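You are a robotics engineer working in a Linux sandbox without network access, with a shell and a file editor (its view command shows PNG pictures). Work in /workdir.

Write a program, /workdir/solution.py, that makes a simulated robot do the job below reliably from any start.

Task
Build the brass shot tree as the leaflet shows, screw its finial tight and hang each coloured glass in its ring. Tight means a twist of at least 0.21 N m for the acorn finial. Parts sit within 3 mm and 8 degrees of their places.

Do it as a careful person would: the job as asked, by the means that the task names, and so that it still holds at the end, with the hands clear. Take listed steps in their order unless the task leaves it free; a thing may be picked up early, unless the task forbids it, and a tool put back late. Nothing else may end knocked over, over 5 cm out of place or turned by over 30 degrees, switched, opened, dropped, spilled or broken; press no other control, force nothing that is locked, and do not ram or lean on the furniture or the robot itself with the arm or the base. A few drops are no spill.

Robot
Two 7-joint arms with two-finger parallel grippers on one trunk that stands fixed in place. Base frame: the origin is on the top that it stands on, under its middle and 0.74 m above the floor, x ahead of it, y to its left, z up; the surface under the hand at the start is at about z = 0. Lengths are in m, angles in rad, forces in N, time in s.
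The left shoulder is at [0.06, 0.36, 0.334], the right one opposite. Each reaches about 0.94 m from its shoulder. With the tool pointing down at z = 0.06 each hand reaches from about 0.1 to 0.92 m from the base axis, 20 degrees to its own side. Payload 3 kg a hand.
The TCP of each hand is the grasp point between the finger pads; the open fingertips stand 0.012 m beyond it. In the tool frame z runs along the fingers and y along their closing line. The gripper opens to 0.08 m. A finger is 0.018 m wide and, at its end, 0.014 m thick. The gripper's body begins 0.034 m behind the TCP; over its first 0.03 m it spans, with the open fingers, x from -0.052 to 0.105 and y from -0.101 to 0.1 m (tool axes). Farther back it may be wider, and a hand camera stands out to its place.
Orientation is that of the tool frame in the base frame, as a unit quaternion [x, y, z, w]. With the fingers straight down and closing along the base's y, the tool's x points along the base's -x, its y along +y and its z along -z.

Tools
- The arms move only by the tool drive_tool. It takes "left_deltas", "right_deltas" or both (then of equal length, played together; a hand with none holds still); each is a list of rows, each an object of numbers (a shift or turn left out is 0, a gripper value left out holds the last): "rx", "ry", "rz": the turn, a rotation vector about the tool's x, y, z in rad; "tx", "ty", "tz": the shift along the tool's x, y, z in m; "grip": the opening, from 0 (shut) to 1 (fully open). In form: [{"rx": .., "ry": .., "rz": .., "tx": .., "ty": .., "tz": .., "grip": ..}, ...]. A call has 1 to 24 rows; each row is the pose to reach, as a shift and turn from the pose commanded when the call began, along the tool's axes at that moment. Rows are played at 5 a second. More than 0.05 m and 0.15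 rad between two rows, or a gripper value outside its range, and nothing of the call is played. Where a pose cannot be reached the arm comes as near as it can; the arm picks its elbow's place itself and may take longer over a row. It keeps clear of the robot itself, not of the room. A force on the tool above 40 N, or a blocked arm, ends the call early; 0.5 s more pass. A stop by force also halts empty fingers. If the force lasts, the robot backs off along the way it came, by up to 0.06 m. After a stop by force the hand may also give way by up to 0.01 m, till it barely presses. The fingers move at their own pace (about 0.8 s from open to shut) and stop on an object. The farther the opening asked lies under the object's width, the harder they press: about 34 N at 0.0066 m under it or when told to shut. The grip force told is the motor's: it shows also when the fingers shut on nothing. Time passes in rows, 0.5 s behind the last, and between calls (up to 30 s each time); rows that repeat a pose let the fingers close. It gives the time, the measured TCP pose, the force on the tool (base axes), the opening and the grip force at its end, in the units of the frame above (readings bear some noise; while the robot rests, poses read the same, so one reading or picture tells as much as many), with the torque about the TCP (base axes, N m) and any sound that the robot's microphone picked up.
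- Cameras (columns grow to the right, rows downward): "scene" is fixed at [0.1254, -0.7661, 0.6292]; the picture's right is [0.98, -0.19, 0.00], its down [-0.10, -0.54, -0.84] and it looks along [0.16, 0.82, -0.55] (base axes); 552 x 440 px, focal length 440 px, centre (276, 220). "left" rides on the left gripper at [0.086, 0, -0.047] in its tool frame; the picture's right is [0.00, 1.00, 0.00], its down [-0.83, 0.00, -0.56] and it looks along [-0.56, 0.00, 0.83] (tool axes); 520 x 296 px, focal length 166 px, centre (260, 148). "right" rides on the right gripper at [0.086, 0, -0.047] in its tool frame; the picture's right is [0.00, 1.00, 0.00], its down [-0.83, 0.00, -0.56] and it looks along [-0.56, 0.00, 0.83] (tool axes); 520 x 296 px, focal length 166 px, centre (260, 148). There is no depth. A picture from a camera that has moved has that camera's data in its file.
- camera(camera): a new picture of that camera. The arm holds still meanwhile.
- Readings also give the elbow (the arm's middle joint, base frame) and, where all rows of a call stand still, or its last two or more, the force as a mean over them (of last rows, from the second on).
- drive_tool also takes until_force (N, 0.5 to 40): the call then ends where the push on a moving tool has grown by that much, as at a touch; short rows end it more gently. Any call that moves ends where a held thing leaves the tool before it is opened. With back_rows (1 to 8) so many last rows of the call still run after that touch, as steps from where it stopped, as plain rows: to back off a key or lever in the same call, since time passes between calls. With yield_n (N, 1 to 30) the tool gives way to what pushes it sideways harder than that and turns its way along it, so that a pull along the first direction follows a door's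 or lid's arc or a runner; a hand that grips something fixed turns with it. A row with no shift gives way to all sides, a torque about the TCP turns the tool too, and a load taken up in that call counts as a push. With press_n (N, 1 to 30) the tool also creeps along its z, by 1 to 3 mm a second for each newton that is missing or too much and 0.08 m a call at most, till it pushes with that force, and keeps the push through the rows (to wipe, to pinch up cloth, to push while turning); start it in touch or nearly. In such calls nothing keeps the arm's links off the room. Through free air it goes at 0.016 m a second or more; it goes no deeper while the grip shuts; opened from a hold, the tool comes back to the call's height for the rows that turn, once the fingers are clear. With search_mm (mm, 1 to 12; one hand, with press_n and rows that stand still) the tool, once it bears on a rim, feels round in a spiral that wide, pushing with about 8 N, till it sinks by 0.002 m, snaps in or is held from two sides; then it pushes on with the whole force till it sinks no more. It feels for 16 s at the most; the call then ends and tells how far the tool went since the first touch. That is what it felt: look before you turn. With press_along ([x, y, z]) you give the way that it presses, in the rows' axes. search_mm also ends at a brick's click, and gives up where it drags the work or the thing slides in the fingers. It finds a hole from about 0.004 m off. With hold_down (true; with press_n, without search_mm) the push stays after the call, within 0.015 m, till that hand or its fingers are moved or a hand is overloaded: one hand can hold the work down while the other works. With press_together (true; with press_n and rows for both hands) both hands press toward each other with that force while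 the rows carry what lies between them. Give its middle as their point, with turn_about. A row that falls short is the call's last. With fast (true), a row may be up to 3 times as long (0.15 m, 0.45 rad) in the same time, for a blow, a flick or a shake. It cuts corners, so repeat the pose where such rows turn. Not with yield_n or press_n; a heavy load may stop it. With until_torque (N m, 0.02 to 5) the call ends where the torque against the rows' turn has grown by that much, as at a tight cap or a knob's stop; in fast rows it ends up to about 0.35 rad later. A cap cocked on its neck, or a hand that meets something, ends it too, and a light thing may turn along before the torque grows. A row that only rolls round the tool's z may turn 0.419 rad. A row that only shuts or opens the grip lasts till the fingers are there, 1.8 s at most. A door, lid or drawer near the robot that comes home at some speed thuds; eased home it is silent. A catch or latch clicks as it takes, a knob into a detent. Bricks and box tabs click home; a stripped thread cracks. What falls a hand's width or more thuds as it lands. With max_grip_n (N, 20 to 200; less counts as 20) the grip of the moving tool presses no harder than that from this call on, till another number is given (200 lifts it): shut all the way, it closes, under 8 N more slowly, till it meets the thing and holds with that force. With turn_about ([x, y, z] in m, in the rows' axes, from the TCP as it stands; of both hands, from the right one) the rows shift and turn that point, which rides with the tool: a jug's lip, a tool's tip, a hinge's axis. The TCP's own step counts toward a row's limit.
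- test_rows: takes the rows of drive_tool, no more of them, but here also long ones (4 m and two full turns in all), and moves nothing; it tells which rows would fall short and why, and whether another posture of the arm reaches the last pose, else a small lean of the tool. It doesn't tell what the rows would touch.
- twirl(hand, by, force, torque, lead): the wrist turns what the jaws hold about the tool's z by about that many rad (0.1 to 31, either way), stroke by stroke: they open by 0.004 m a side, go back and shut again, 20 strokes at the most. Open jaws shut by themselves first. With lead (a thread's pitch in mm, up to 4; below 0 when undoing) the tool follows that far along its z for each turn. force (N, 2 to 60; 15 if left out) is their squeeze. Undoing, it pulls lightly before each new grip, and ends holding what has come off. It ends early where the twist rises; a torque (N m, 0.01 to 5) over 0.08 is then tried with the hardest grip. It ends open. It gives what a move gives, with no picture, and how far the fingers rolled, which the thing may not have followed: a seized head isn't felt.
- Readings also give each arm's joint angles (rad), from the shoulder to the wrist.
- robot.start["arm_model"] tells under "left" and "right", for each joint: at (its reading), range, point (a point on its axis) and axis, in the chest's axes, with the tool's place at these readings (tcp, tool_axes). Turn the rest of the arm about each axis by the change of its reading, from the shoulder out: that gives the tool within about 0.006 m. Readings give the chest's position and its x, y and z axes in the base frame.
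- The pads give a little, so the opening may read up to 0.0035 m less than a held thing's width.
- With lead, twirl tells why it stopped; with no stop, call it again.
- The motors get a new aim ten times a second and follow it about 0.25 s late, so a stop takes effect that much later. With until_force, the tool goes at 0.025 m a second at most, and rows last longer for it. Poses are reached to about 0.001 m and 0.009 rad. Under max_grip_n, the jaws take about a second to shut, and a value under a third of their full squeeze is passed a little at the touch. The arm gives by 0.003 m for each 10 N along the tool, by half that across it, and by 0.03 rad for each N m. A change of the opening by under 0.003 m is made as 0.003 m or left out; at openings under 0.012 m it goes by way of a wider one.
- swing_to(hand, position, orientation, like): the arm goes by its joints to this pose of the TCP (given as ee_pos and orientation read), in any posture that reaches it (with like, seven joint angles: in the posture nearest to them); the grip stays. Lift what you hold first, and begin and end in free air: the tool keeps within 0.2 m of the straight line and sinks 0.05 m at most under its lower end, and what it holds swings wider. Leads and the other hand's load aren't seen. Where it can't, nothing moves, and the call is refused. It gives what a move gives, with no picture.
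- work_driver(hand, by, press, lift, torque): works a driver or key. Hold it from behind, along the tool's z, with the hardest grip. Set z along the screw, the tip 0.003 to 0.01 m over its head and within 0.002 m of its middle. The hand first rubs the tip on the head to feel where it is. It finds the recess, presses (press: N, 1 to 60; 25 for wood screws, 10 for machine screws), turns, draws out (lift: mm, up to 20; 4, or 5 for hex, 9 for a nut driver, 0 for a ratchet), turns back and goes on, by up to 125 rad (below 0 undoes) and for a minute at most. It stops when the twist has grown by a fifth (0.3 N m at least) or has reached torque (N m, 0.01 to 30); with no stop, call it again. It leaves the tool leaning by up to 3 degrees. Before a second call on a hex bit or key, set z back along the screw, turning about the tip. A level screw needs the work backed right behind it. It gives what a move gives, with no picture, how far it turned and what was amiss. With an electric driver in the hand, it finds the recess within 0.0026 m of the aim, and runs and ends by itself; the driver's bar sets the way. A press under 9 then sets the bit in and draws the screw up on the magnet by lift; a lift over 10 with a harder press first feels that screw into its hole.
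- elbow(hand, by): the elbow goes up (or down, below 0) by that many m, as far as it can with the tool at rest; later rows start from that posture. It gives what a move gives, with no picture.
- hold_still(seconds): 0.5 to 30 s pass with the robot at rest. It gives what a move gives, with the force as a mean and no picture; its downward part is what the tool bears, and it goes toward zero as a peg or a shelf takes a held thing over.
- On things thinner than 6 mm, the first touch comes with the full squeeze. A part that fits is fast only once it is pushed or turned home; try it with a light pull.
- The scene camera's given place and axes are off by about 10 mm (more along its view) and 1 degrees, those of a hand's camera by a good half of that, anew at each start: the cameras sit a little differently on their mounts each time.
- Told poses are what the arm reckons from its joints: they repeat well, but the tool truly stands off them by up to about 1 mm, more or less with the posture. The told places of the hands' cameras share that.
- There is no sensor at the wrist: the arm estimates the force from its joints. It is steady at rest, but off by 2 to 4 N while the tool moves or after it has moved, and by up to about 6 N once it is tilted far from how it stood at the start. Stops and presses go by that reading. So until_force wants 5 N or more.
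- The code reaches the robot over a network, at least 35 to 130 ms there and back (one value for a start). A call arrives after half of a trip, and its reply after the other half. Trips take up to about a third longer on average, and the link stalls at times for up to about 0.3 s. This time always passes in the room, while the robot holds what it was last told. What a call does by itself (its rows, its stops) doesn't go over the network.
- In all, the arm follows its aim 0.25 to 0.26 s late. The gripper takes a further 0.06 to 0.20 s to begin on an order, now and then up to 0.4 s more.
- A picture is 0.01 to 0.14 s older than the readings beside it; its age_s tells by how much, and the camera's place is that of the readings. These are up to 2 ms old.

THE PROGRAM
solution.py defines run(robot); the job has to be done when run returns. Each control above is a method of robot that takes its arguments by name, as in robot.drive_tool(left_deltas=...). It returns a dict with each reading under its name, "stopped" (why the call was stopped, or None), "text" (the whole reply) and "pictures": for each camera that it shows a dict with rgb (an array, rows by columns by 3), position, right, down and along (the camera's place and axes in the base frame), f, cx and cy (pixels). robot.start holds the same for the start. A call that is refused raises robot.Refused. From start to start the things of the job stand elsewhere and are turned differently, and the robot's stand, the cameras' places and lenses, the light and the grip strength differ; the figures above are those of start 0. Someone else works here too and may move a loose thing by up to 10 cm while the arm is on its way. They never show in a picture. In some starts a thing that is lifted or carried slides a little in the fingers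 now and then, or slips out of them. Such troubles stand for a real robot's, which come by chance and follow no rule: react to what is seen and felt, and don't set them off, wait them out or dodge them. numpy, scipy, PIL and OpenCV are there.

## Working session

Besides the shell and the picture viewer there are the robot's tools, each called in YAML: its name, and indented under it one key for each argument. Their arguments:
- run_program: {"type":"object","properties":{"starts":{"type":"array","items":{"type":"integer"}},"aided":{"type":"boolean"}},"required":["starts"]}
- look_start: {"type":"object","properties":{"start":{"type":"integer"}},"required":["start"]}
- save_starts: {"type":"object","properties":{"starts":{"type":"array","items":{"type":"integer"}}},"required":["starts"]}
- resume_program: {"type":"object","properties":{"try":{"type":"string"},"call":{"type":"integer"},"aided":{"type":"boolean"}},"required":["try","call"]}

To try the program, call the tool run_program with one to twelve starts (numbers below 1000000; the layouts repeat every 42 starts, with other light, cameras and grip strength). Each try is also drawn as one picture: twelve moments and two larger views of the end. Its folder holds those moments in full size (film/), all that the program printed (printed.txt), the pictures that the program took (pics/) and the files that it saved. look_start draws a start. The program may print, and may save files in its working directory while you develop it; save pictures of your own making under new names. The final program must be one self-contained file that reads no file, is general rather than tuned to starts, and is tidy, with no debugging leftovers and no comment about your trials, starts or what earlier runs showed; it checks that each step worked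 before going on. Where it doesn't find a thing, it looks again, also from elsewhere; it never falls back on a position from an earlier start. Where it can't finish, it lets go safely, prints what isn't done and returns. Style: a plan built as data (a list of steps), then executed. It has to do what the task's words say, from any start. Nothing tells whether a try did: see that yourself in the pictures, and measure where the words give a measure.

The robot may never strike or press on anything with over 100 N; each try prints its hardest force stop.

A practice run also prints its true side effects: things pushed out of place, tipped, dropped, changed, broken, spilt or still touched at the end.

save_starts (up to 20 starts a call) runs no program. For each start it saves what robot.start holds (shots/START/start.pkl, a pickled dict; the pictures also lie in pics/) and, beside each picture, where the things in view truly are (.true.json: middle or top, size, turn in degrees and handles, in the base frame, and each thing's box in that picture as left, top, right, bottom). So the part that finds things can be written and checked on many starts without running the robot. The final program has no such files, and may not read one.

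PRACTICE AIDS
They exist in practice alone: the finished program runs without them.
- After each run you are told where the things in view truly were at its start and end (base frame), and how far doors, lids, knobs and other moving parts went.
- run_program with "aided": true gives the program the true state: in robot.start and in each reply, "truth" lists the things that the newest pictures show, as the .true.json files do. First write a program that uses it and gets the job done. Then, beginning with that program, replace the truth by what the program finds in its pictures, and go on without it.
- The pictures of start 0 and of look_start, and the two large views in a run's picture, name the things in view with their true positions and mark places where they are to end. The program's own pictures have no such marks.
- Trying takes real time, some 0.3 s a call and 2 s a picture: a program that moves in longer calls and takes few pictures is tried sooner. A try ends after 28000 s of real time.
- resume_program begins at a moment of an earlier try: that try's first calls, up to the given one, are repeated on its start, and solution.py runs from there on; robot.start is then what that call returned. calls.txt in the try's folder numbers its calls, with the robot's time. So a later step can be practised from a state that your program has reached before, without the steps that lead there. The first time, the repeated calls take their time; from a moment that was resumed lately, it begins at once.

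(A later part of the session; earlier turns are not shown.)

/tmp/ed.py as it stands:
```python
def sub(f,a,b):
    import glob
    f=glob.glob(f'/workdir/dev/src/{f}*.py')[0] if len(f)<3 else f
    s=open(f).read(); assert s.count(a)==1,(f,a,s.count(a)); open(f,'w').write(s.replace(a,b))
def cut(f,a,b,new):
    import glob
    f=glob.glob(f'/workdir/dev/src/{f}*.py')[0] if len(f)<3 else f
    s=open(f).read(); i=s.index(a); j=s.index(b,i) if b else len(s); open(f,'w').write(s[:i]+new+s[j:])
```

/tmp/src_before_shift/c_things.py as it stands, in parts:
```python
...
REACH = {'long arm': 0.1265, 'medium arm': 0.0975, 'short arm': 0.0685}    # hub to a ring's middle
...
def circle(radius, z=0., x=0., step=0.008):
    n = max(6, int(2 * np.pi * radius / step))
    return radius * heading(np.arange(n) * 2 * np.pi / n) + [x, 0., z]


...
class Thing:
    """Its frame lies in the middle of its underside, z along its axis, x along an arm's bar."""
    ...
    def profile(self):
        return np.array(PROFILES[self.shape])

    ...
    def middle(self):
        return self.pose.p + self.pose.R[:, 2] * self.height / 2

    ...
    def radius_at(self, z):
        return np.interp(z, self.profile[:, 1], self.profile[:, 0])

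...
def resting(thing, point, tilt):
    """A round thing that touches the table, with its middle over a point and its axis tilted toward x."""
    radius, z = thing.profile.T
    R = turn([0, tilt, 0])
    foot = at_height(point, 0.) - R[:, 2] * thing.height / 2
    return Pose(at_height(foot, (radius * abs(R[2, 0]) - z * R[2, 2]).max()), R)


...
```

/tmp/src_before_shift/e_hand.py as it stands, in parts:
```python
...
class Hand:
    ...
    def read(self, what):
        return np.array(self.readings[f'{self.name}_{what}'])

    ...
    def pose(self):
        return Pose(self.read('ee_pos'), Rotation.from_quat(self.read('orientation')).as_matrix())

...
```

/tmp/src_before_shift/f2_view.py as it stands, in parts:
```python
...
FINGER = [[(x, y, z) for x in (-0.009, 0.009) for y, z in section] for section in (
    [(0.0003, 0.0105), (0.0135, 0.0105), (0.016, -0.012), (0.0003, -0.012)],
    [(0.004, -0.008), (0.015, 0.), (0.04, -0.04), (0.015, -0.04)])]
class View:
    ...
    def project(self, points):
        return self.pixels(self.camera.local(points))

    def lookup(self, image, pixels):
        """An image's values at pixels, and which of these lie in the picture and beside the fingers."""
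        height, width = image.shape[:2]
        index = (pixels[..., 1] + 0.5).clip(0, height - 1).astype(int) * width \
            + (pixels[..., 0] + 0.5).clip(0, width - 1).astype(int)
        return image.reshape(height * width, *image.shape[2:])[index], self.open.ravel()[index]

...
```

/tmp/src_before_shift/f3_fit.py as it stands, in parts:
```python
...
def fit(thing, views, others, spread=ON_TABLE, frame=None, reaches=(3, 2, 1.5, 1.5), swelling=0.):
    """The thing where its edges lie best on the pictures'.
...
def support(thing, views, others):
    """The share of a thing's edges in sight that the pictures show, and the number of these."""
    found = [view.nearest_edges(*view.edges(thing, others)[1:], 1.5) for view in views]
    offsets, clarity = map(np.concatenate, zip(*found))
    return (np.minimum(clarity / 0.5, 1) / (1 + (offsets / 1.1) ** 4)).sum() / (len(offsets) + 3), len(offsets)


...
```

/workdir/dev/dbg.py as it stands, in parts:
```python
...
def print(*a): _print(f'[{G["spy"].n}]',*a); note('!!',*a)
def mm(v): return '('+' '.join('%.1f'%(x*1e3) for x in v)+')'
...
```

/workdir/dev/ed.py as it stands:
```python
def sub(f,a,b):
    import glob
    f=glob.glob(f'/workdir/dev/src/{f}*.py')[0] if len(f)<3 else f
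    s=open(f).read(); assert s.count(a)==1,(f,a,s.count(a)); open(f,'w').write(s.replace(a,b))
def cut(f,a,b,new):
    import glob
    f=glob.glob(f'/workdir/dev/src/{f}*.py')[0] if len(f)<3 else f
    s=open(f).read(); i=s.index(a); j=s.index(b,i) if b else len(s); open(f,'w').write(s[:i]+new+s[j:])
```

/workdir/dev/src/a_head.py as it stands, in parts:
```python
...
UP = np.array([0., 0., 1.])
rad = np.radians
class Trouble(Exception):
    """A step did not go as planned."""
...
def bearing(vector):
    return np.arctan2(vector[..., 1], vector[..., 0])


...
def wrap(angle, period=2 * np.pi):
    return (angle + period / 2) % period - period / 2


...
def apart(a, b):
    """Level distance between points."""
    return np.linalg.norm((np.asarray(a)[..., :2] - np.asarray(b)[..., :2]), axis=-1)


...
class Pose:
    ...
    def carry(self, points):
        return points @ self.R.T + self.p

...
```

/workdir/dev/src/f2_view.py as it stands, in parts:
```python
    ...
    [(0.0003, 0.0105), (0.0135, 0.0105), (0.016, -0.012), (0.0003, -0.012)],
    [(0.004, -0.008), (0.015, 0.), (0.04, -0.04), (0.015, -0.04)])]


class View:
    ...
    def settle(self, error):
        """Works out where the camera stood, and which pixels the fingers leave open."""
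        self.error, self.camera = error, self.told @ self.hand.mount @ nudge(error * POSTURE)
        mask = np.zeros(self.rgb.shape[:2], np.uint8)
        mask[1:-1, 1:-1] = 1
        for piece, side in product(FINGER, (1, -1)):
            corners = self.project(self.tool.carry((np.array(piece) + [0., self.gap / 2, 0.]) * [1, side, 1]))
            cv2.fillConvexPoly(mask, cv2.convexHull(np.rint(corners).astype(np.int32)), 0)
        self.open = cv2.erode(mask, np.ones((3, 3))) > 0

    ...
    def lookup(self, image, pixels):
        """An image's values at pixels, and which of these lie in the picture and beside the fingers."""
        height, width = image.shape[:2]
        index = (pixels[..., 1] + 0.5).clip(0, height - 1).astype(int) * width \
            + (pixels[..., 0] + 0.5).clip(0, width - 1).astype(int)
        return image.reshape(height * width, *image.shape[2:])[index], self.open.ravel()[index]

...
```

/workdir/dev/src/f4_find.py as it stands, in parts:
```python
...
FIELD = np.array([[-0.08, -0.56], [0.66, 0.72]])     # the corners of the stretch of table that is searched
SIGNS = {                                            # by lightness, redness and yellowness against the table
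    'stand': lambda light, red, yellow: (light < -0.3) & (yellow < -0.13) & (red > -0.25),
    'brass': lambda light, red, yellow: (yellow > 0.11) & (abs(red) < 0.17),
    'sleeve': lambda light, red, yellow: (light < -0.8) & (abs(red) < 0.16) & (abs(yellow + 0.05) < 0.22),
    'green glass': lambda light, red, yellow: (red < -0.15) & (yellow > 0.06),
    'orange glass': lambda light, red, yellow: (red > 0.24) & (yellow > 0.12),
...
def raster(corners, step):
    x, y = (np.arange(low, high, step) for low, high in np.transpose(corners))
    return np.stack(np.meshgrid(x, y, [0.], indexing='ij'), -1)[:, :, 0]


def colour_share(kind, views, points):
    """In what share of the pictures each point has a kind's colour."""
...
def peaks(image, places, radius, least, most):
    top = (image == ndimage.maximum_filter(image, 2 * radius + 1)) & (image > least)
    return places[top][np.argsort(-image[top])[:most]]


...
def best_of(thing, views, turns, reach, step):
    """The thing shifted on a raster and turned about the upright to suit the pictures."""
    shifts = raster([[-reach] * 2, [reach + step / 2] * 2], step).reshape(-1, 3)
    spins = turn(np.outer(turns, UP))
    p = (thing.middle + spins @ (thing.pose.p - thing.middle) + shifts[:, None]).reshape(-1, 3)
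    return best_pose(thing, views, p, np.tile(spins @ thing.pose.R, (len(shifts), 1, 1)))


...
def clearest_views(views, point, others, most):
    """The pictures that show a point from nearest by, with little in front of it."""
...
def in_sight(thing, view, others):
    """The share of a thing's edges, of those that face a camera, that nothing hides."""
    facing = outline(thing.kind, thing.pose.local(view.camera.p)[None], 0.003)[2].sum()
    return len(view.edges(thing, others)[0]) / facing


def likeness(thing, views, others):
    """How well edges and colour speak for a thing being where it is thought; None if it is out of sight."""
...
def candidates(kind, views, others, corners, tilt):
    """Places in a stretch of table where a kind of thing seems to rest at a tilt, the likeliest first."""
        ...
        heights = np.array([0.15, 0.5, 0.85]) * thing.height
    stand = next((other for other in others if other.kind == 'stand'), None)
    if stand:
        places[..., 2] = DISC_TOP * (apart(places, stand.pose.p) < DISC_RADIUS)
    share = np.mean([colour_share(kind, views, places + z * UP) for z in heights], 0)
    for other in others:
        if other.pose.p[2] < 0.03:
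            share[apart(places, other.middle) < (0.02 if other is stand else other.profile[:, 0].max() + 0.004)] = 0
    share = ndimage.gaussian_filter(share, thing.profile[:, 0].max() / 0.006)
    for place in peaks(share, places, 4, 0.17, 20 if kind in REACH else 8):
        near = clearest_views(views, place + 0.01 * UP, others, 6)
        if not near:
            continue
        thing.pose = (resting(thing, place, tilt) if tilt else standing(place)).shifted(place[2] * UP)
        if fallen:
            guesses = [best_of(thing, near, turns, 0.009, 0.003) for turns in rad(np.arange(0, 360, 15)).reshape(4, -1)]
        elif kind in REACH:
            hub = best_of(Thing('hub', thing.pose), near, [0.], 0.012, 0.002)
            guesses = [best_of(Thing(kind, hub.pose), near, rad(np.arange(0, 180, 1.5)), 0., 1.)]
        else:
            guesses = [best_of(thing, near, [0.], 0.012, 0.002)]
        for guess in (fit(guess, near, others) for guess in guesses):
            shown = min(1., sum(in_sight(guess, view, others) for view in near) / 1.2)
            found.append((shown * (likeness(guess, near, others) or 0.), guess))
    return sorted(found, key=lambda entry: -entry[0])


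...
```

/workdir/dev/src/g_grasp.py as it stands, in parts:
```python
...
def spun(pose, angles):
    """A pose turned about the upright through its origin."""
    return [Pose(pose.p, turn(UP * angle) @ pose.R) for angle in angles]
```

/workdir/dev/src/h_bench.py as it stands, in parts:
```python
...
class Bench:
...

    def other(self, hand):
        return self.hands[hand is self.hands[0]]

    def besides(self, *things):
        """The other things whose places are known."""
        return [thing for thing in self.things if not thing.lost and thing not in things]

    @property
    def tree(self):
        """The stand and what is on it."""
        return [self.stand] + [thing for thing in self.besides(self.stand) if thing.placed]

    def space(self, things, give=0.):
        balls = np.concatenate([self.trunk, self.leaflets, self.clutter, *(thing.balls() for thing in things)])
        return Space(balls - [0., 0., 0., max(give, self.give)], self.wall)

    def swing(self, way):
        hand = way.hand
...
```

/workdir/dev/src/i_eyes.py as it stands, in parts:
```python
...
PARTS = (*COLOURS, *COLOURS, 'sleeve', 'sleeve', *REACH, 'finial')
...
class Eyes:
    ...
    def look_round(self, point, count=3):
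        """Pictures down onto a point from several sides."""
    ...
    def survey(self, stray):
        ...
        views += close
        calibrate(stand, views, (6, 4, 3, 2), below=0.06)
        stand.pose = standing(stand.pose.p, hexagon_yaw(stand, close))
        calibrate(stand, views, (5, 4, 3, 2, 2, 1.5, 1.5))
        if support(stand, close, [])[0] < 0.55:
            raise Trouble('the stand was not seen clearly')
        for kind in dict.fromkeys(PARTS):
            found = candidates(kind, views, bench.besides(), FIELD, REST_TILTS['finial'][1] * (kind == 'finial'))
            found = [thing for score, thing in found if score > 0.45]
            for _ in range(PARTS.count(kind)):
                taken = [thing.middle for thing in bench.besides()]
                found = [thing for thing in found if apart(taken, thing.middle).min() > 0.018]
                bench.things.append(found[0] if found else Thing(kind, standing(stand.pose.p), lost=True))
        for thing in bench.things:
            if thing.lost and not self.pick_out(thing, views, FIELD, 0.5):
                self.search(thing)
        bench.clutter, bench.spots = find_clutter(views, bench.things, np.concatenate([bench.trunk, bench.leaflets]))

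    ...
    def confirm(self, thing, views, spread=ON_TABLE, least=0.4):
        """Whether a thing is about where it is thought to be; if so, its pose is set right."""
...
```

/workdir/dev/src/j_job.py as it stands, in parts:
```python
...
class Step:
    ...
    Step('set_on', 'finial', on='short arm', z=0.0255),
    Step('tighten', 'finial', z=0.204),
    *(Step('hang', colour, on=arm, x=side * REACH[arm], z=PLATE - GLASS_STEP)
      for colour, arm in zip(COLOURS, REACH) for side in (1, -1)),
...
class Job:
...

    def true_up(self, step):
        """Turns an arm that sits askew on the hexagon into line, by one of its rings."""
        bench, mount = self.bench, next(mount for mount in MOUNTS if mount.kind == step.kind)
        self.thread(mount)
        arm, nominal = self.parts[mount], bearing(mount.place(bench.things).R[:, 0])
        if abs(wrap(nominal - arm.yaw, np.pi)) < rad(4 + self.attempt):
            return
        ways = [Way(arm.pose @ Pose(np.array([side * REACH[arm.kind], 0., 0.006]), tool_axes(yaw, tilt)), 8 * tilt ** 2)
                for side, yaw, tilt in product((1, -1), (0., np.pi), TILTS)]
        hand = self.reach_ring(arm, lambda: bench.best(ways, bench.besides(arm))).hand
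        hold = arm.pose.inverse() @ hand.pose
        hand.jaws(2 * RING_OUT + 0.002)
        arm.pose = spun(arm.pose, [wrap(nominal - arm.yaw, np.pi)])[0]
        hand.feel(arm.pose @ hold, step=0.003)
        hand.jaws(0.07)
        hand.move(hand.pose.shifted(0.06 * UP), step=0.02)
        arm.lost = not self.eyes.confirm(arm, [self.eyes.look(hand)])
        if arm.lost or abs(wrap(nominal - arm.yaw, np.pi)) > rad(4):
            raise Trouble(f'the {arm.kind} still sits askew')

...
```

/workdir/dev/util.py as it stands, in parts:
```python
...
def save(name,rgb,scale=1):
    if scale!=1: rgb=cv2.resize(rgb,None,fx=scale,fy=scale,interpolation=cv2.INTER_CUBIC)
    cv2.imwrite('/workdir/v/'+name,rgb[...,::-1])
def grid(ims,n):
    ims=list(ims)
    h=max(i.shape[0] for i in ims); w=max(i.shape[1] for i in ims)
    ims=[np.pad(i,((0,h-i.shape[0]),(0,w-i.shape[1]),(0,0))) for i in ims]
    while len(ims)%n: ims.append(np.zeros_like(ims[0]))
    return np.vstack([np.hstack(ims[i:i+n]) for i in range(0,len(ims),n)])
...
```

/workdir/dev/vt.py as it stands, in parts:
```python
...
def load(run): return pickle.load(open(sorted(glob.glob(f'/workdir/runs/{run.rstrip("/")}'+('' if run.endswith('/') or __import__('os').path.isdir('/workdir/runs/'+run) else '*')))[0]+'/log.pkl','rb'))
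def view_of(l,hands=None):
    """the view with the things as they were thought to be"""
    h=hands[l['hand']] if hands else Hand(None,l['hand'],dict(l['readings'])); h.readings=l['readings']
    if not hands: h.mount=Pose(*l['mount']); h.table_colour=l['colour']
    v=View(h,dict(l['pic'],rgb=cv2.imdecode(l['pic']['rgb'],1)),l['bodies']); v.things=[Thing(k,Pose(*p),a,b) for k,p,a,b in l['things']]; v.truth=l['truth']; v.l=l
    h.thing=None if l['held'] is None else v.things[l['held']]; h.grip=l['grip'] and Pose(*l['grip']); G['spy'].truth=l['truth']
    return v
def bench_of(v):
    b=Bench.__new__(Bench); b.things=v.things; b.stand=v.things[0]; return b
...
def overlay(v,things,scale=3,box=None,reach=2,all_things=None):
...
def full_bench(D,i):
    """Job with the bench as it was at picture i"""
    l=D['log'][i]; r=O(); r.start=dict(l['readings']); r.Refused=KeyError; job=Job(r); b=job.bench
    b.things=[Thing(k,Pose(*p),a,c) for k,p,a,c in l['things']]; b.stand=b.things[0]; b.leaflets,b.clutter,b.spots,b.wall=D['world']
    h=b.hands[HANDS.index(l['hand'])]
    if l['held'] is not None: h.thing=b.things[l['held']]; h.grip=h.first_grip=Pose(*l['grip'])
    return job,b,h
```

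View /workdir/v/a.png

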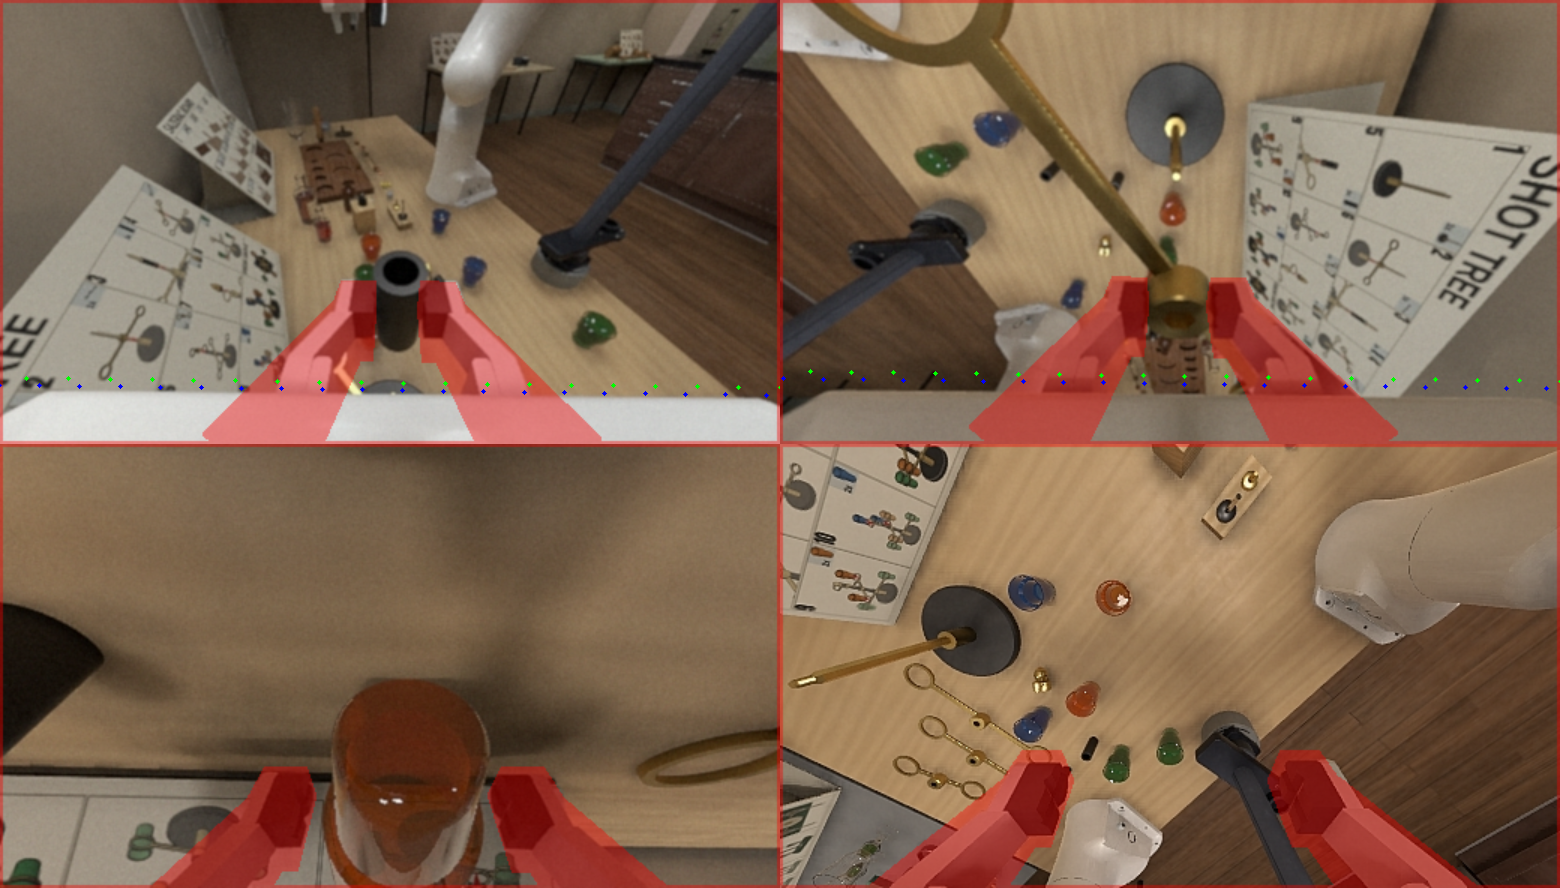

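```bash
cd /workdir/dev; cat > e50.py <<'E'
from ed import *
sub('f2','''    [(0.004, -0.008), (0.015, 0.), (0.04, -0.04), (0.015, -0.04)])]
''','''    [(0.004, -0.008), (0.015, 0.), (0.04, -0.04), (0.015, -0.04)])]
BODY = np.array([(0.022, y, z) for y in (-0.104, 0.104) for z in (-0.034, -0.06)])    # its side that the camera faces
''')
sub('f2','''        """Works out where the camera stood, and which pixels the fingers leave open."""''','''        """Works out where the camera stood, and which pixels the gripper leaves open."""''')
sub('f2','''        for piece, side in product(FINGER, (1, -1)):
            corners = self.project(self.tool.carry((np.array(piece) + [0., self.gap / 2, 0.]) * [1, side, 1]))
            cv2.fillConvexPoly(mask, cv2.convexHull(np.rint(corners).astype(np.int32)), 0)
''','''        fingers = [(np.array(piece) + [0., self.gap / 2, 0.]) * [1, side, 1] for piece in FINGER for side in (1, -1)]
        for piece in [BODY, *fingers]:
            corners = self.project(self.tool.carry(piece))
            cv2.fillConvexPoly(mask, cv2.convexHull(np.rint(corners).astype(np.int32)), 0)
''')
sub('f2','which of these lie in the picture and beside the fingers','which of these lie in the picture and beside the gripper')
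E
python e50.py; rm e50.py
cat > /tmp/b2.py <<'E'
exec(open('/workdir/dev/vt.py').read())
D=load('049_start29'); L=D['log']; v=view_of(L[76]); b=bench_of(v)
print(support(b.stand,[v],b.besides(b.stand)))
idx=[i for i,l in enumerate(L) if 279<l['call']<=326]; print(idx); true=np.array([0.259,-0.046,0.01])
job,b,h=full_bench(D,idx[-1]); th=next(t for t in b.things if t.lost); V=[view_of(L[i]) for i in idx]
print([(t.kind,mm(t.middle),t.lost) for t in b.things])
for v in V:
    t,s=v.lookup(v.tint,v.project(true)); print(v.l['call'],s,t,SIGNS['sleeve'](*t),np.linalg.norm(v.camera.p-true).round(2))
ims=[]
for n in (3,10,len(V)):
    places=raster(FIELD,0.003); share=colour_share('sleeve',V[:n],places+0.0098*UP); sh=ndimage.gaussian_filter(share,0.0098/0.006)
    pk=peaks(sh,places,4,0.17,100); print(n,len(pk),[k for k,p in enumerate(pk) if apart(p,true)<0.025])
    im=cv2.cvtColor((sh*255).astype(np.uint8),cv2.COLOR_GRAY2RGB); im=cv2.resize(im,None,fx=2,fy=2)
    q=((true[:2]-FIELD[0])/0.003*2).astype(int); cv2.circle(im,(int(q[1]),int(q[0])),16,(255,0,0),1); ims.append(im)
save('a.png',grid(ims,2))
E
python /tmp/b2.py
```

```text
(np.float64(0.596346290031562), 8)
[56, 57, 58, 59, 60, 61, 62, 63, 64, 65, 66, 67, 68, 69, 70, 71, 72, 73]
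[('stand', '(450.1 147.8 108.0)', False), ('green glass', '(409.3 -96.4 29.0)', np.False_), ('green glass', '(81.8 134.7 29.0)', np.False_), ('orange glass', '(433.1 6.6 29.0)', np.False_), ('orange glass', '(373.6 -177.6 29.0)', np.False_), ('blue glass', '(198.1 -39.4 29.0)', False), ('blue glass', '(181.0 -207.6 29.0)', np.False_), ('sleeve', '(532.1 358.3 9.8)', False), ('sleeve', '(235.6 85.5 330.8)', True), ('long arm', '(449.9 148.5 66.9)', False), ('medium arm', '(326.5 349.5 8.9)', np.False_), ('short arm', '(372.0 472.8 8.9)', np.False_), ('finial', '(282.0 -81.2 12.7)', False)]
281 True [-0.44 -0.14 -0.26] False 0.43
283 True [-0.648 -0.137 -0.256] False 0.45
286 True [-0.913 -0.118 -0.245] True 0.49
289 True [-0.748 -0.107 -0.243] False 0.59
291 True [-0.601 -0.128 -0.238] False 0.5
293 True [-0.801 -0.128 -0.27 ] False 0.46
296 True [-0.763 -0.13  -0.258] False 0.42
301 True [-1.002 -0.12  -0.242] True 0.65
303 True [-0.753 -0.132 -0.243] False 0.54
305 True [-0.776 -0.099 -0.252] False 0.43
309 True [-0.881 -0.11  -0.23 ] True 0.64
311 True [-0.618 -0.115 -0.252] False 0.52
313 True [-0.731 -0.136 -0.251] False 0.42
316 True [-0.761 -0.104 -0.257] False 0.43
320 True [-0.947 -0.128 -0.209] True 0.74
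322 True [-0.759 -0.139 -0.236] False 0.55
324 True [-0.537 -0.146 -0.239] False 0.43
326 True [-0.873 -0.109 -0.21 ] True 0.51
3 49 [15]
10 52 [5]
18 51 [5]
```

View /workdir/v/a.png

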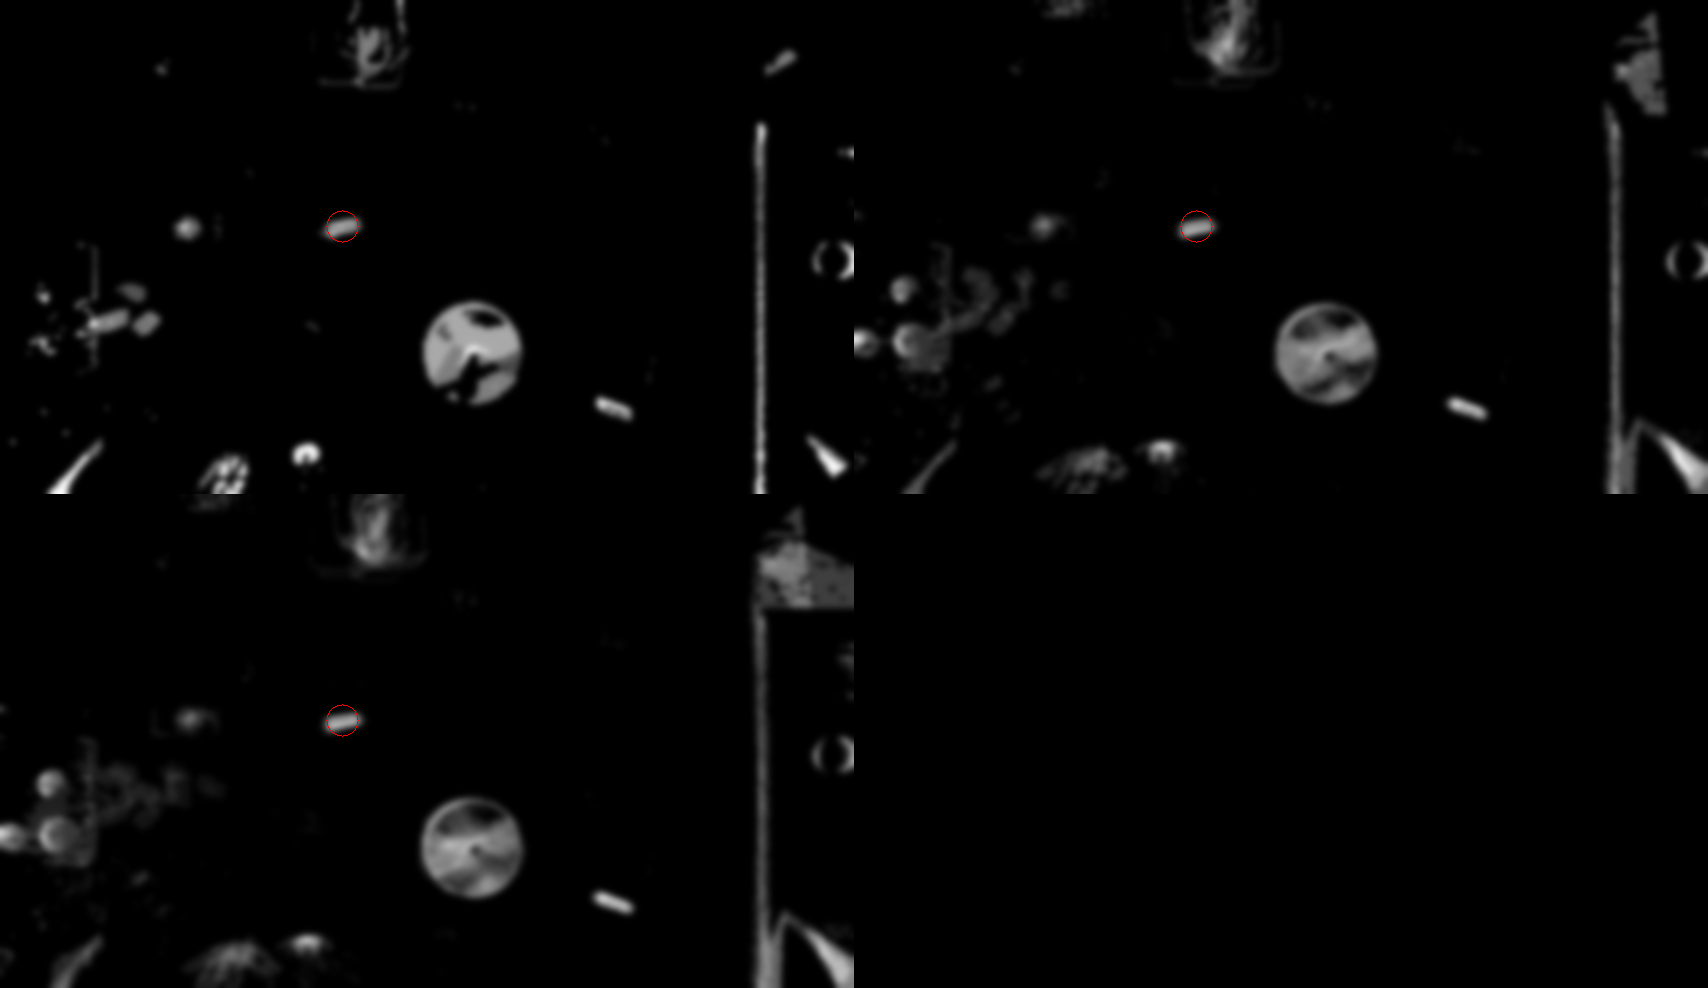

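```bash
cd /workdir/dev; cat > /tmp/b3.py <<'E'
exec(open('/workdir/dev/vt.py').read())
D=load('049_start29'); L=D['log']
idx=[i for i,l in enumerate(L) if 279<l['call']<=326]; true=np.array([0.259,-0.046,0.01])
job,b,h=full_bench(D,idx[-1]); th=next(t for t in b.things if t.lost); V=[view_of(L[i]) for i in idx]
others=b.besides(th); ims=[]
for n in (3,10,18):
    near=clearest_views(V[:n],true,others,6); t=Thing('sleeve',resting(th,true,np.pi/2))
    gs=[fit(best_of(t,near,turns,0.009,0.003),near,others) for turns in rad(np.arange(0,360,15)).reshape(4,-1)]
    for g in gs: print(n,mm(g.middle),'%.0f'%np.degrees(bearing(g.pose.R[:,2])),'sup %.2f/%d'%support(g,near,others),'like %.2f'%likeness(g,near,others),'shown %.2f'%sum(in_sight(g,v,others) for v in near))
    g=max(gs,key=lambda g:support(g,near,others)[0])
    ims+=[overlay(v,[g],scale=6,box=(true,22),all_things=others+[g]) for v in near[:3]]
    print([(float(round(s,2)),mm(t.middle)) for s,t in candidates('sleeve',V[:n],others,FIELD,np.pi/2)][:12:2])
save('a.png',grid(ims,5))
E
python /tmp/b3.py; grep -n "pick_out\|!!" /workdir/runs/049_start29/log.txt | cut -c1-200 | sed -n 1,40p
```

```text
3 (253.8 -45.8 9.8) 79 sup 0.48/208 like 0.48 shown 2.76
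3 (259.2 -45.8 9.8) 99 sup 0.75/224 like 0.75 shown 2.77
3 (253.8 -45.8 9.8) -101 sup 0.48/206 like 0.48 shown 2.73
3 (259.2 -45.8 9.8) -81 sup 0.75/224 like 0.75 shown 2.77
[(0.34, '(393.0 -427.3 9.8)'), (0.27, '(396.0 -403.9 9.8)'), (0.26, '(595.9 -97.3 9.8)'), (0.26, '(313.4 706.4 9.8)'), (0.25, '(314.0 706.1 9.8)'), (0.23, '(596.5 -98.9 9.8)')]
10 (253.9 -46.3 9.8) 79 sup 0.45/432 like 0.45 shown 5.51
10 (259.2 -46.2 9.8) 99 sup 0.77/449 like 0.77 shown 5.51
10 (253.9 -46.2 9.8) -101 sup 0.44/430 like 0.44 shown 5.48
10 (259.2 -46.2 9.8) -81 sup 0.77/449 like 0.77 shown 5.51
[(0.45, '(594.0 674.2 9.8)'), (0.37, '(436.0 -550.0 9.8)'), (0.36, '(594.2 -99.0 9.8)'), (0.33, '(431.3 -487.6 9.8)'), (0.32, '(600.7 -99.6 9.8)'), (0.31, '(600.2 -99.5 9.8)')]
18 (261.9 -46.7 9.8) 87 sup 0.55/398 like 0.55 shown 5.43
18 (259.2 -46.6 9.8) 99 sup 0.78/418 like 0.78 shown 5.50
18 (261.9 -46.5 9.8) -93 sup 0.55/399 like 0.55 shown 5.45
18 (259.2 -46.7 9.8) -81 sup 0.79/414 like 0.79 shown 5.44
[(0.45, '(-7.2 -25.9 9.8)'), (0.45, '(590.2 -101.2 9.8)'), (0.42, '(435.8 -550.0 9.8)'), (0.39, '(590.1 669.0 9.8)'), (0.35, '(435.1 -553.5 9.8)'), (0.33, '(592.5 -97.5 9.8)')]
67:!! aside finial
89:!! thread the long arm: INJECTED drop of the finial
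100:!! pick_out finial True like 0.61 from (519.2 13.2 238.8) to (528.5 -8.8 12.7) tilt 102 ERR (-0.5 0.2 0.7) tilt 102/103
101:!! aside finial
150:!! thread the long arm: INJECTED drop of the long arm
158:!! pick_out long arm True like 0.85 from (431.6 269.3 252.3) to (430.0 276.5 8.9) tilt 0 ERR (0.0 -0.5 -0.1) yaw 0.2 tilt 0/0
199:!! REACH RING long arm ERR (0.8 -1.7 -0.1) yaw 0.4 tilt 0/0 off 5.8
234:!! thread the sleeve: INJECTED drop of the sleeve
246:!! pick_out sleeve True like 0.76 from (343.3 64.7 315.2) to (283.5 213.9 9.8) tilt 90 ERR (0.5 -0.1 -0.2) tilt 90/90
247:!! aside blue glass
269:!! thread the sleeve: INJECTED drop of the blue glass
279:!! pick_out blue glass True like 0.61 from (197.3 165.9 269.0) to (198.1 -39.4 29.0) tilt 0 ERR (0.1 0.6 0.0) tilt 0/0
287:!! thread the sleeve: a neighbour has been moved
296:!! pick_out medium arm True like 0.86 from (408.8 346.1 8.9) to (326.5 349.5 8.9) tilt 0 ERR (0.5 -0.5 -0.1) yaw 0.1 tilt 0/0
325:!! thread the sleeve: the sleeve sat badly in the fingers
344:!! thread the sleeve: INJECTED drop of the sleeve
352:!! pick_out sleeve False like 0.04 from (235.6 85.5 330.8) to (235.6 85.5 330.8) tilt 16 ERR (-23.4 131.5 320.8) tilt 16/90
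372:!! pick_out sleeve False like 0.04 from (235.6 85.5 330.8) to (235.6 85.5 330.8) tilt 16 ERR (-23.4 131.5 320.8) tilt 16/90
394:!! pick_out sleeve True like 0.45 from (235.6 85.5 330.8) to (599.9 -212.1 23.0) tilt 0 ERR (340.9 -166.1 13.0) tilt 0/90
415:!! thread the sleeve: the stand is not where it was
433:!! thread the sleeve: the stand is not where it was
450:!! thread the sleeve: the stand is not where it was
451:!! Stopped: could not thread the sleeve. Not done: thread the sleeve, thread the medium arm, true_up the medium arm, thread the sleeve, thread the short arm, true_up the short arm, set_on the fini
```

View /workdir/v/a.png

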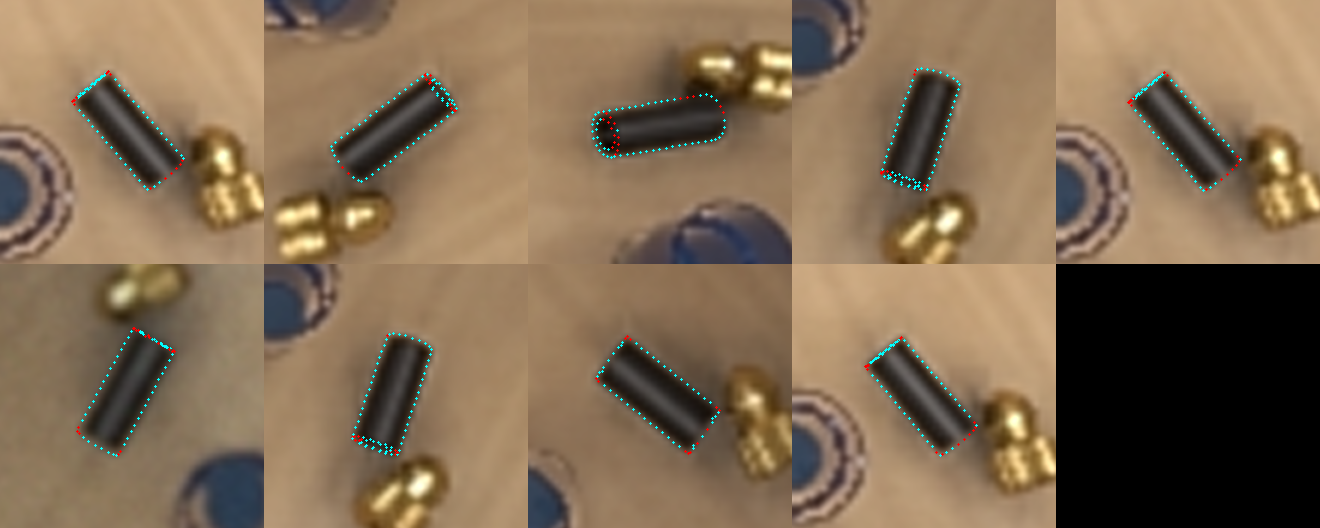

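```bash
cd /workdir; n=$(grep -n "\[606\]" runs/049_start23/log.txt | head -1 | cut -d: -f1); sed -n "$((n-22)),$((n+8))p" runs/049_start23/log.txt | cut -c1-260; cat /tmp/y3.py; cat /tmp/s4.py
```

```text
    [588] swing l [0.3796, 0.46, 0.3499] F[-0.9, -0.8, -1.0] g0.0475 t1046.5 
    [590] pic 116 left
  grip orange glass True sup 0.74/82 slide (-1.2 0.0 1.1) [-0.1  0.9 -0.5] ERR (-0.3 0.3 -0.4) tilt 1/0
  neighbours gre 0.81:0.83 blu 0.89:0.68
    [591] drive l [0.3786, 0.4606, 0.075] F[-0.7, 0.7, -0.8] g0.0475 t1049.0 
    [592] drive l [0.3783, 0.4591, 0.0488] F[-1.9, -1.2, -0.9] g0.0475 t1052.2 6.0
    [593] drive l [0.3784, 0.4593, 0.0488] F[-0.5, -2.0, 0.3] g0.0655 t1053.1 
    [594] drive l [0.3781, 0.4592, 0.1188] F[0.6, -0.2, -1.4] g0.0655 t1054.3 
    [595] pic 117 left
  confirm orange glass True like 0.90 shift (-0.3 -0.4 -0.0) ERR (-0.3 -0.4 -0.0) tilt 0/0
    [596] drive l [0.3782, 0.4589, 0.3506] F[-0.1, -2.1, -2.8] g0.0655 t1056.3 
    [597] swing l [0.2596, 0.7403, 0.4044] F[-1.3, -0.6, -2.9] g0.0655 t1059.2 
    [598] swing r [0.5054, -0.4143, 0.3855] F[1.4, 0.6, 0.9] g0.08 t1062.0 
    [599] swing r [0.3193, 0.0049, 0.3499] F[-1.0, 0.0, -0.7] g0.08 t1064.0 
  GRASP orange glass right (399.2 18.4 22.3) yaw -171 tilt -48 cost 64.4 out 2
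    [601] drive r [0.3202, 0.0058, 0.3497] F[-0.9, -0.2, -0.3] g0.08 t1065.6 
    [602] drive r [0.32, 0.0045, 0.1145] F[0.3, 0.3, 0.6] g0.08 t1067.5 
    [603] pic 118 right
  confirm orange glass True like 0.77 shift (0.6 0.2 0.0) ERR (-0.4 0.8 -1.1) tilt 79/79
  neighbours blu 0.95:0.73 fin 0.81:0.74
    [604] drive r [0.3215, 0.0051, 0.0442] F[-1.0, -0.2, 0.9] g0.08 t1071.4 6.0
    [605] drive r [0.4004, 0.0182, 0.044] F[-0.3, 0.1, 0.4] g0.08 t1075.1 6.0
    [606] drive r [0.4003, 0.0192, 0.0322] F[0.4, 1.2, -0.7] g0.08 t1076.5 6.0 stops so far: 1, the hardest at 40 N stopped in row 5 (right hand): the force on the tool passed its limit at 40 N (the readings are from after the stop); the commanded pose is now 
    [607] drive r [0.4005, 0.0198, 0.0316] F[-0.2, 0.6, -0.2] g0.08 t1077.5 7.0 stops so far: 1, the hardest at 40 N stopped in row 2 (right hand): the force on the tool changed by as much as was asked; the commanded pose now lies on the row's line, as far alo
!! set_on the finial: the hand met something on its way to the orange glass
    [608] drive r [0.4, 0.0179, 0.0436] F[0.2, -0.2, -2.6] g0.08 t1078.3  stops so far: 1, the hardest at 40 N
    [609] drive r [0.3217, 0.0053, 0.0451] F[1.0, 0.6, -0.1] g0.08 t1079.4  stops so far: 1, the hardest at 40 N
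    [610] drive r [0.3191, 0.0041, 0.1141] F[1.0, 0.5, 0.3] g0.08 t1080.4  stops so far: 1, the hardest at 40 N
    [611] drive r [0.3215, 0.0055, 0.3505] F[-1.0, 0.4, -0.9] g0.08 t1082.3  stops so far: 1, the hardest at 40 N
    [612] swing r [0.5056, -0.4131, 0.3871] F[1.1, 0.8, 0.6] g0.08 t1085.0  stops so far: 1, the hardest at 40 N
    [613] swing r [0.2593, -0.7402, 0.4044] F[1.2, 1.4, -0.2] g0.08 t1087.0  stops so far: 1, the hardest at 40 N
import pickle,sys
D=pickle.load(open(f'/workdir/runs/{sys.argv[1]}/log.pkl','rb')); last=None
for i,l in enumerate(D['log']):
    T={t['name']:t for t in l['truth'] or []}
    if 'tree stand' not in T: continue
    s=T['tree stand']; o=[]
    for k in ('long','medium','short'):
        t=T.get(k+' tree arm')
        o.append(round((t['yaw']-s['yaw']+30)%60-30) if t and t['centre'][2]>0.06 and abs(t['centre'][0]-s['centre'][0])<0.003 and t['centre'][2]<0.2 else None)
    if last: o=[a if a is not None else b for a,b in zip(o,last)]
    if o!=last: print(i,l['call'],l['step'],s['yaw'],o)
    last=o
exec(open('/workdir/dev/vt.py').read())
import os
runs=sorted(glob.glob('/workdir/runs/*/log.pkl'))[int(sys.argv[1])::2]; seen=set()
for r in runs[::-1]:
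    name=r.split('/')[-2]; st=name.split('start')[1]
    if st in seen: continue
    D=pickle.load(open(r,'rb'))
    if not isinstance(D,dict) or 'log' not in D: continue
    L=D['log']; n=sum('find' in (l.get('step') or '') for l in L)
    if n<12 or n>14 or len(L)<n+6 or not L[0]['truth'] or 'bodies' not in L[0]: continue
    seen.add(st)
    mounts={h:next((l['mount'] for l in L[n:] if l['hand']==h),None) for h in HANDS}
    if None in mounts.values(): continue
    V=survey_views(L,n)
    for v in V: v.hand.mount=Pose(*mounts[v.hand.name])
    for v in V: v.settle(np.zeros(6))
    k,p,a,c=L[n]['things'][0]; things=[Thing(k,Pose(*p),True)]
    G['spy'].truth=T=list({(t['name'],tuple(t['centre'])):t for l in L[:n] for t in l['truth'] or []}.values())
    out=[]
    for kind in dict.fromkeys(PARTS):
        found=candidates(kind,V,things,FIELD,REST_TILTS['finial'][1]*(kind=='finial'))
        for _ in range(PARTS.count(kind)):
            found=[(s,t) for s,t in found if all(apart(t.middle,o.middle)>0.018 for o in things)]
            if not found: out.append(kind+' NONE'); continue
            s,t=found[0]; things.append(t); e=min(np.linalg.norm(t.middle-x['centre']) for x in T if NAMES.get(x['name'])==kind)
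            out.append((kind,s,e))
        found=[(s,t) for s,t in found if all(apart(t.middle,o.middle)>0.018 for o in things)]
        if found and found[0][0]>0.4: out.append('%s false %.2f'%(kind,found[0][0]))
    ok=[o for o in out if isinstance(o,tuple)]
    print(name,'min %s %.2f'%min(ok,key=lambda o:o[1])[:2],'maxerr %.1f'%(1e3*max(o[2] for o in ok)),'finial %.2f %.1f'%(ok[-1][1],ok[-1][2]*1e3),[o for o in out if isinstance(o,str)],flush=True)
```

```bash
cd /workdir/dev; cat > e51.py <<'E'
from ed import *
sub('f4','''    share = ndimage.gaussian_filter(share, thing.profile[:, 0].max() / 0.006)
    for place in peaks(share, places, 4, 0.17, 20 if kind in REACH else 8):
''','''    size = thing.profile[:, 0].max() / 0.006
    blobs = ndimage.gaussian_filter(share, size) - 0.6 * ndimage.gaussian_filter(share, 4 * size)
    for place in peaks(blobs, places, 4, 0.14, 20 if kind in REACH else 12):
''')
sub('f4','''        for guess in (fit(guess, near, others) for guess in guesses):
            shown = min(1., sum(in_sight(guess, view, others) for view in near) / 1.2)
            found.append((shown * (likeness(guess, near, others) or 0.), guess))
''','''        for guess in (fit(guess, near, others) for guess in guesses):
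            if not any(map(guess.overlaps, others)):
                shown = min(1., sum(in_sight(guess, view, others) for view in near) / 1.2)
                found.append((shown * (likeness(guess, near, others) or 0.), guess))
''')
sub('c','''    @property
    def skin(self):
''','''    def overlaps(self, other):
        girth = sum(thing.radius_at(thing.height / 2) for thing in (self, other))
        return np.linalg.norm(self.middle - other.middle) < 0.7 * girth

    @property
    def skin(self):
''')
sub('i','''            found = [thing for score, thing in found if score > 0.45]
            for _ in range(PARTS.count(kind)):
                taken = [thing.middle for thing in bench.besides()]
                found = [thing for thing in found if apart(taken, thing.middle).min() > 0.018]
''','''            found = [thing for score, thing in found if score > 0.45]
            for _ in range(PARTS.count(kind)):
                found = [thing for thing in found if not any(map(thing.overlaps, bench.besides()))]
''')
sub('j','''    Step('tighten', 'finial', z=0.204),
''','''    Step('look_over', 'arms'),
    *(Step('true_up', arm) for arm in REACH),
    Step('tighten', 'finial', z=0.204),
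''')
sub('j','''    def true_up(self, step):
''','''    def look_over(self, step):
        """Measures the arms anew; as far as most of them have turned alike, the stand has turned."""
        stand, arms = self.bench.stand, [part for part in self.bench.tree if part.kind in REACH]
        before, views = np.array([arm.yaw for arm in arms]), self.eyes.look_round(stand.pose.p)
        stand.lost = not all(self.eyes.confirm(arm, views) for arm in arms)
        if stand.lost:
            raise Trouble('the tree is not where it was')
        stand.pose = spun(stand.pose, [np.median(wrap([arm.yaw for arm in arms] - before))])[0]

    def true_up(self, step):
''')
E
python e51.py; rm e51.py; python /tmp/b3.py | grep '^\[' ; (OMP_NUM_THREADS=1 python /tmp/s4.py 0 > /tmp/s40.txt 2>&1 &  OMP_NUM_THREADS=1 timeout 560 python /tmp/s4.py 1 > /tmp/s41.txt 2>&1); sleep 15; cat /tmp/s40.txt /tmp/s41.txt | cut -c1-170
```

```text
[(0.38, '(260.5 -292.4 9.8)'), (0.34, '(393.0 -427.3 9.8)'), (0.33, '(260.3 -275.7 9.8)'), (0.27, '(396.0 -403.9 9.8)'), (0.26, '(595.9 -97.3 9.8)'), (0.26, '(313.4 706.4 9.8)')]
[(0.45, '(594.0 674.2 9.8)'), (0.44, '(4.7 -26.9 9.8)'), (0.37, '(436.0 -550.0 9.8)'), (0.36, '(594.2 -99.0 9.8)'), (0.35, '(-6.6 -26.2 9.8)'), (0.33, '(431.3 -487.6 9.8)')]
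[(0.79, '(259.2 -46.7 9.8)'), (0.45, '(-7.2 -25.9 9.8)'), (0.45, '(590.2 -101.2 9.8)'), (0.42, '(435.8 -550.0 9.8)'), (0.42, '(254.1 -46.6 9.8)'), (0.39, '(590.1 669.0 9.8)')]
049_start23 min finial 0.73 maxerr 1.0 finial 0.73 0.9 ['sleeve false 0.50', 'long arm false 0.45', 'medium arm false 0.42']
044_start7 min finial 0.69 maxerr 1.5 finial 0.69 1.5 ['sleeve false 0.44']
044_start38 min finial 0.72 maxerr 1.0 finial 0.72 0.7 ['sleeve false 0.49', 'long arm false 0.43']
041_start6 min blue glass 0.73 maxerr 3.0 finial 0.74 0.9 ['long arm false 0.41']
041_start34 min finial 0.67 maxerr 1.1 finial 0.67 1.1 ['long arm false 0.43']
040_start5 min finial 0.67 maxerr 1.5 finial 0.67 1.5 ['sleeve false 0.43']
040_start10 min orange glass 0.69 maxerr 1.3 finial 0.74 0.9 ['long arm false 0.48']
035_start22 min orange glass 0.73 maxerr 1.5 finial 0.82 1.1 ['long arm false 0.49']
034_start31 min finial 0.68 maxerr 1.6 finial 0.68 1.2 ['sleeve false 0.41', 'long arm false 0.46', 'medium arm false 0.41']
032_start0 min finial 0.63 maxerr 1.2 finial 0.63 0.8 ['long arm false 0.41']
049_start29 min blue glass 0.73 maxerr 1.3 finial 0.77 1.3 ['sleeve false 0.47', 'long arm false 0.42', 'medium arm false 0.46', 'finial false 0.43']
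049_start16 min orange glass 0.67 maxerr 2.0 finial 0.70 1.2 ['sleeve false 0.41', 'long arm false 0.47', 'medium arm false 0.43']
044_start39 min finial 0.65 maxerr 1.7 finial 0.65 1.1 ['sleeve false 0.40', 'long arm false 0.58']
041_start38 min finial 0.74 maxerr 1.1 finial 0.74 0.7 ['sleeve false 0.48', 'long arm false 0.42']
041_start22 min orange glass 0.75 maxerr 1.5 finial 0.81 1.0 ['long arm false 0.49']
040_start20 min finial 0.68 maxerr 1.9 finial 0.68 0.8 ['long arm false 0.47', 'medium arm false 0.44']
040_start1 min orange glass 0.62 maxerr 2.1 finial 0.70 1.6 []
035_start13 min finial 0.73 maxerr 1.1 finial 0.73 0.7 ['sleeve false 0.48', 'long arm false 0.43']
034_start3 min blue glass 0.62 maxerr 0.9 finial 0.67 0.9 ['medium arm false 0.43']
034_start10 min orange glass 0.68 maxerr 1.6 finial 0.75 1.0 ['long arm false 0.44']
033_start0 min finial 0.66 maxerr 1.1 finial 0.66 0.8 ['long arm false 0.40']
```

```bash
cd /workdir/dev; cat > /tmp/b4.py <<'E'
exec(open('/workdir/dev/vt.py').read())
D=load('049_start29'); L=D['log']
idx=[i for i,l in enumerate(L) if 279<l['call']<=326]; true=np.array([0.259,-0.046,0.01])
job,b,h=full_bench(D,idx[-1]); th=next(t for t in b.things if t.lost); V=[view_of(L[i]) for i in idx]
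others=b.besides(th); old=peaks
def peaks(image,places,radius,least,most):
    P=old(image,places,radius,least,100); top=np.sort(image[(image == ndimage.maximum_filter(image, 2 * radius + 1))])[::-1]
    print(len(P),[(*(np.round(p[:2]*100).astype(int).tolist()),round(float(s),2)) for p,s in zip(P[:20],top)]); return P[:most]
for n,c in ((3,np.clip([th.middle[:2]-0.2,th.middle[:2]+0.2],*FIELD)),(10,FIELD)):
    t0=time.time(); print([(float(round(s,2)),mm(t.middle)) for s,t in candidates('sleeve',V[:n],others,c,np.pi/2)][:3],time.time()-t0)
E
python /tmp/b4.py
```

```text
7 [(26, -6, 0.51), (26, -4, 0.5), (39, 12, 0.43), (41, 19, 0.42), (43, 9, 0.42), (41, 16, 0.36), (4, -2, 0.23)]
[(0.75, '(259.2 -45.8 9.8)'), (0.75, '(259.2 -45.8 9.8)'), (0.47, '(253.2 -45.7 9.8)')] 2.2544732093811035
55 [(43, -56, 0.68), (60, 68, 0.66), (59, -10, 0.6), (52, 34, 0.59), (27, -6, 0.54), (32, 72, 0.53), (54, 38, 0.51), (43, -49, 0.47), (-1, 0, 0.46), (36, -49, 0.43), (0, -2, 0.41), (41, 19, 0.4), (66, 58, 0.39), (35, -49, 0.38), (12, 58, 0.38), (3, 59, 0.38), (26, -27, 0.37), (43, 18, 0.36), (60, 58, 0.35), (44, 9, 0.34)]
[(0.45, '(594.0 674.2 9.8)'), (0.45, '(594.1 674.3 9.8)'), (0.44, '(4.7 -26.9 9.8)')] 5.696345329284668
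```

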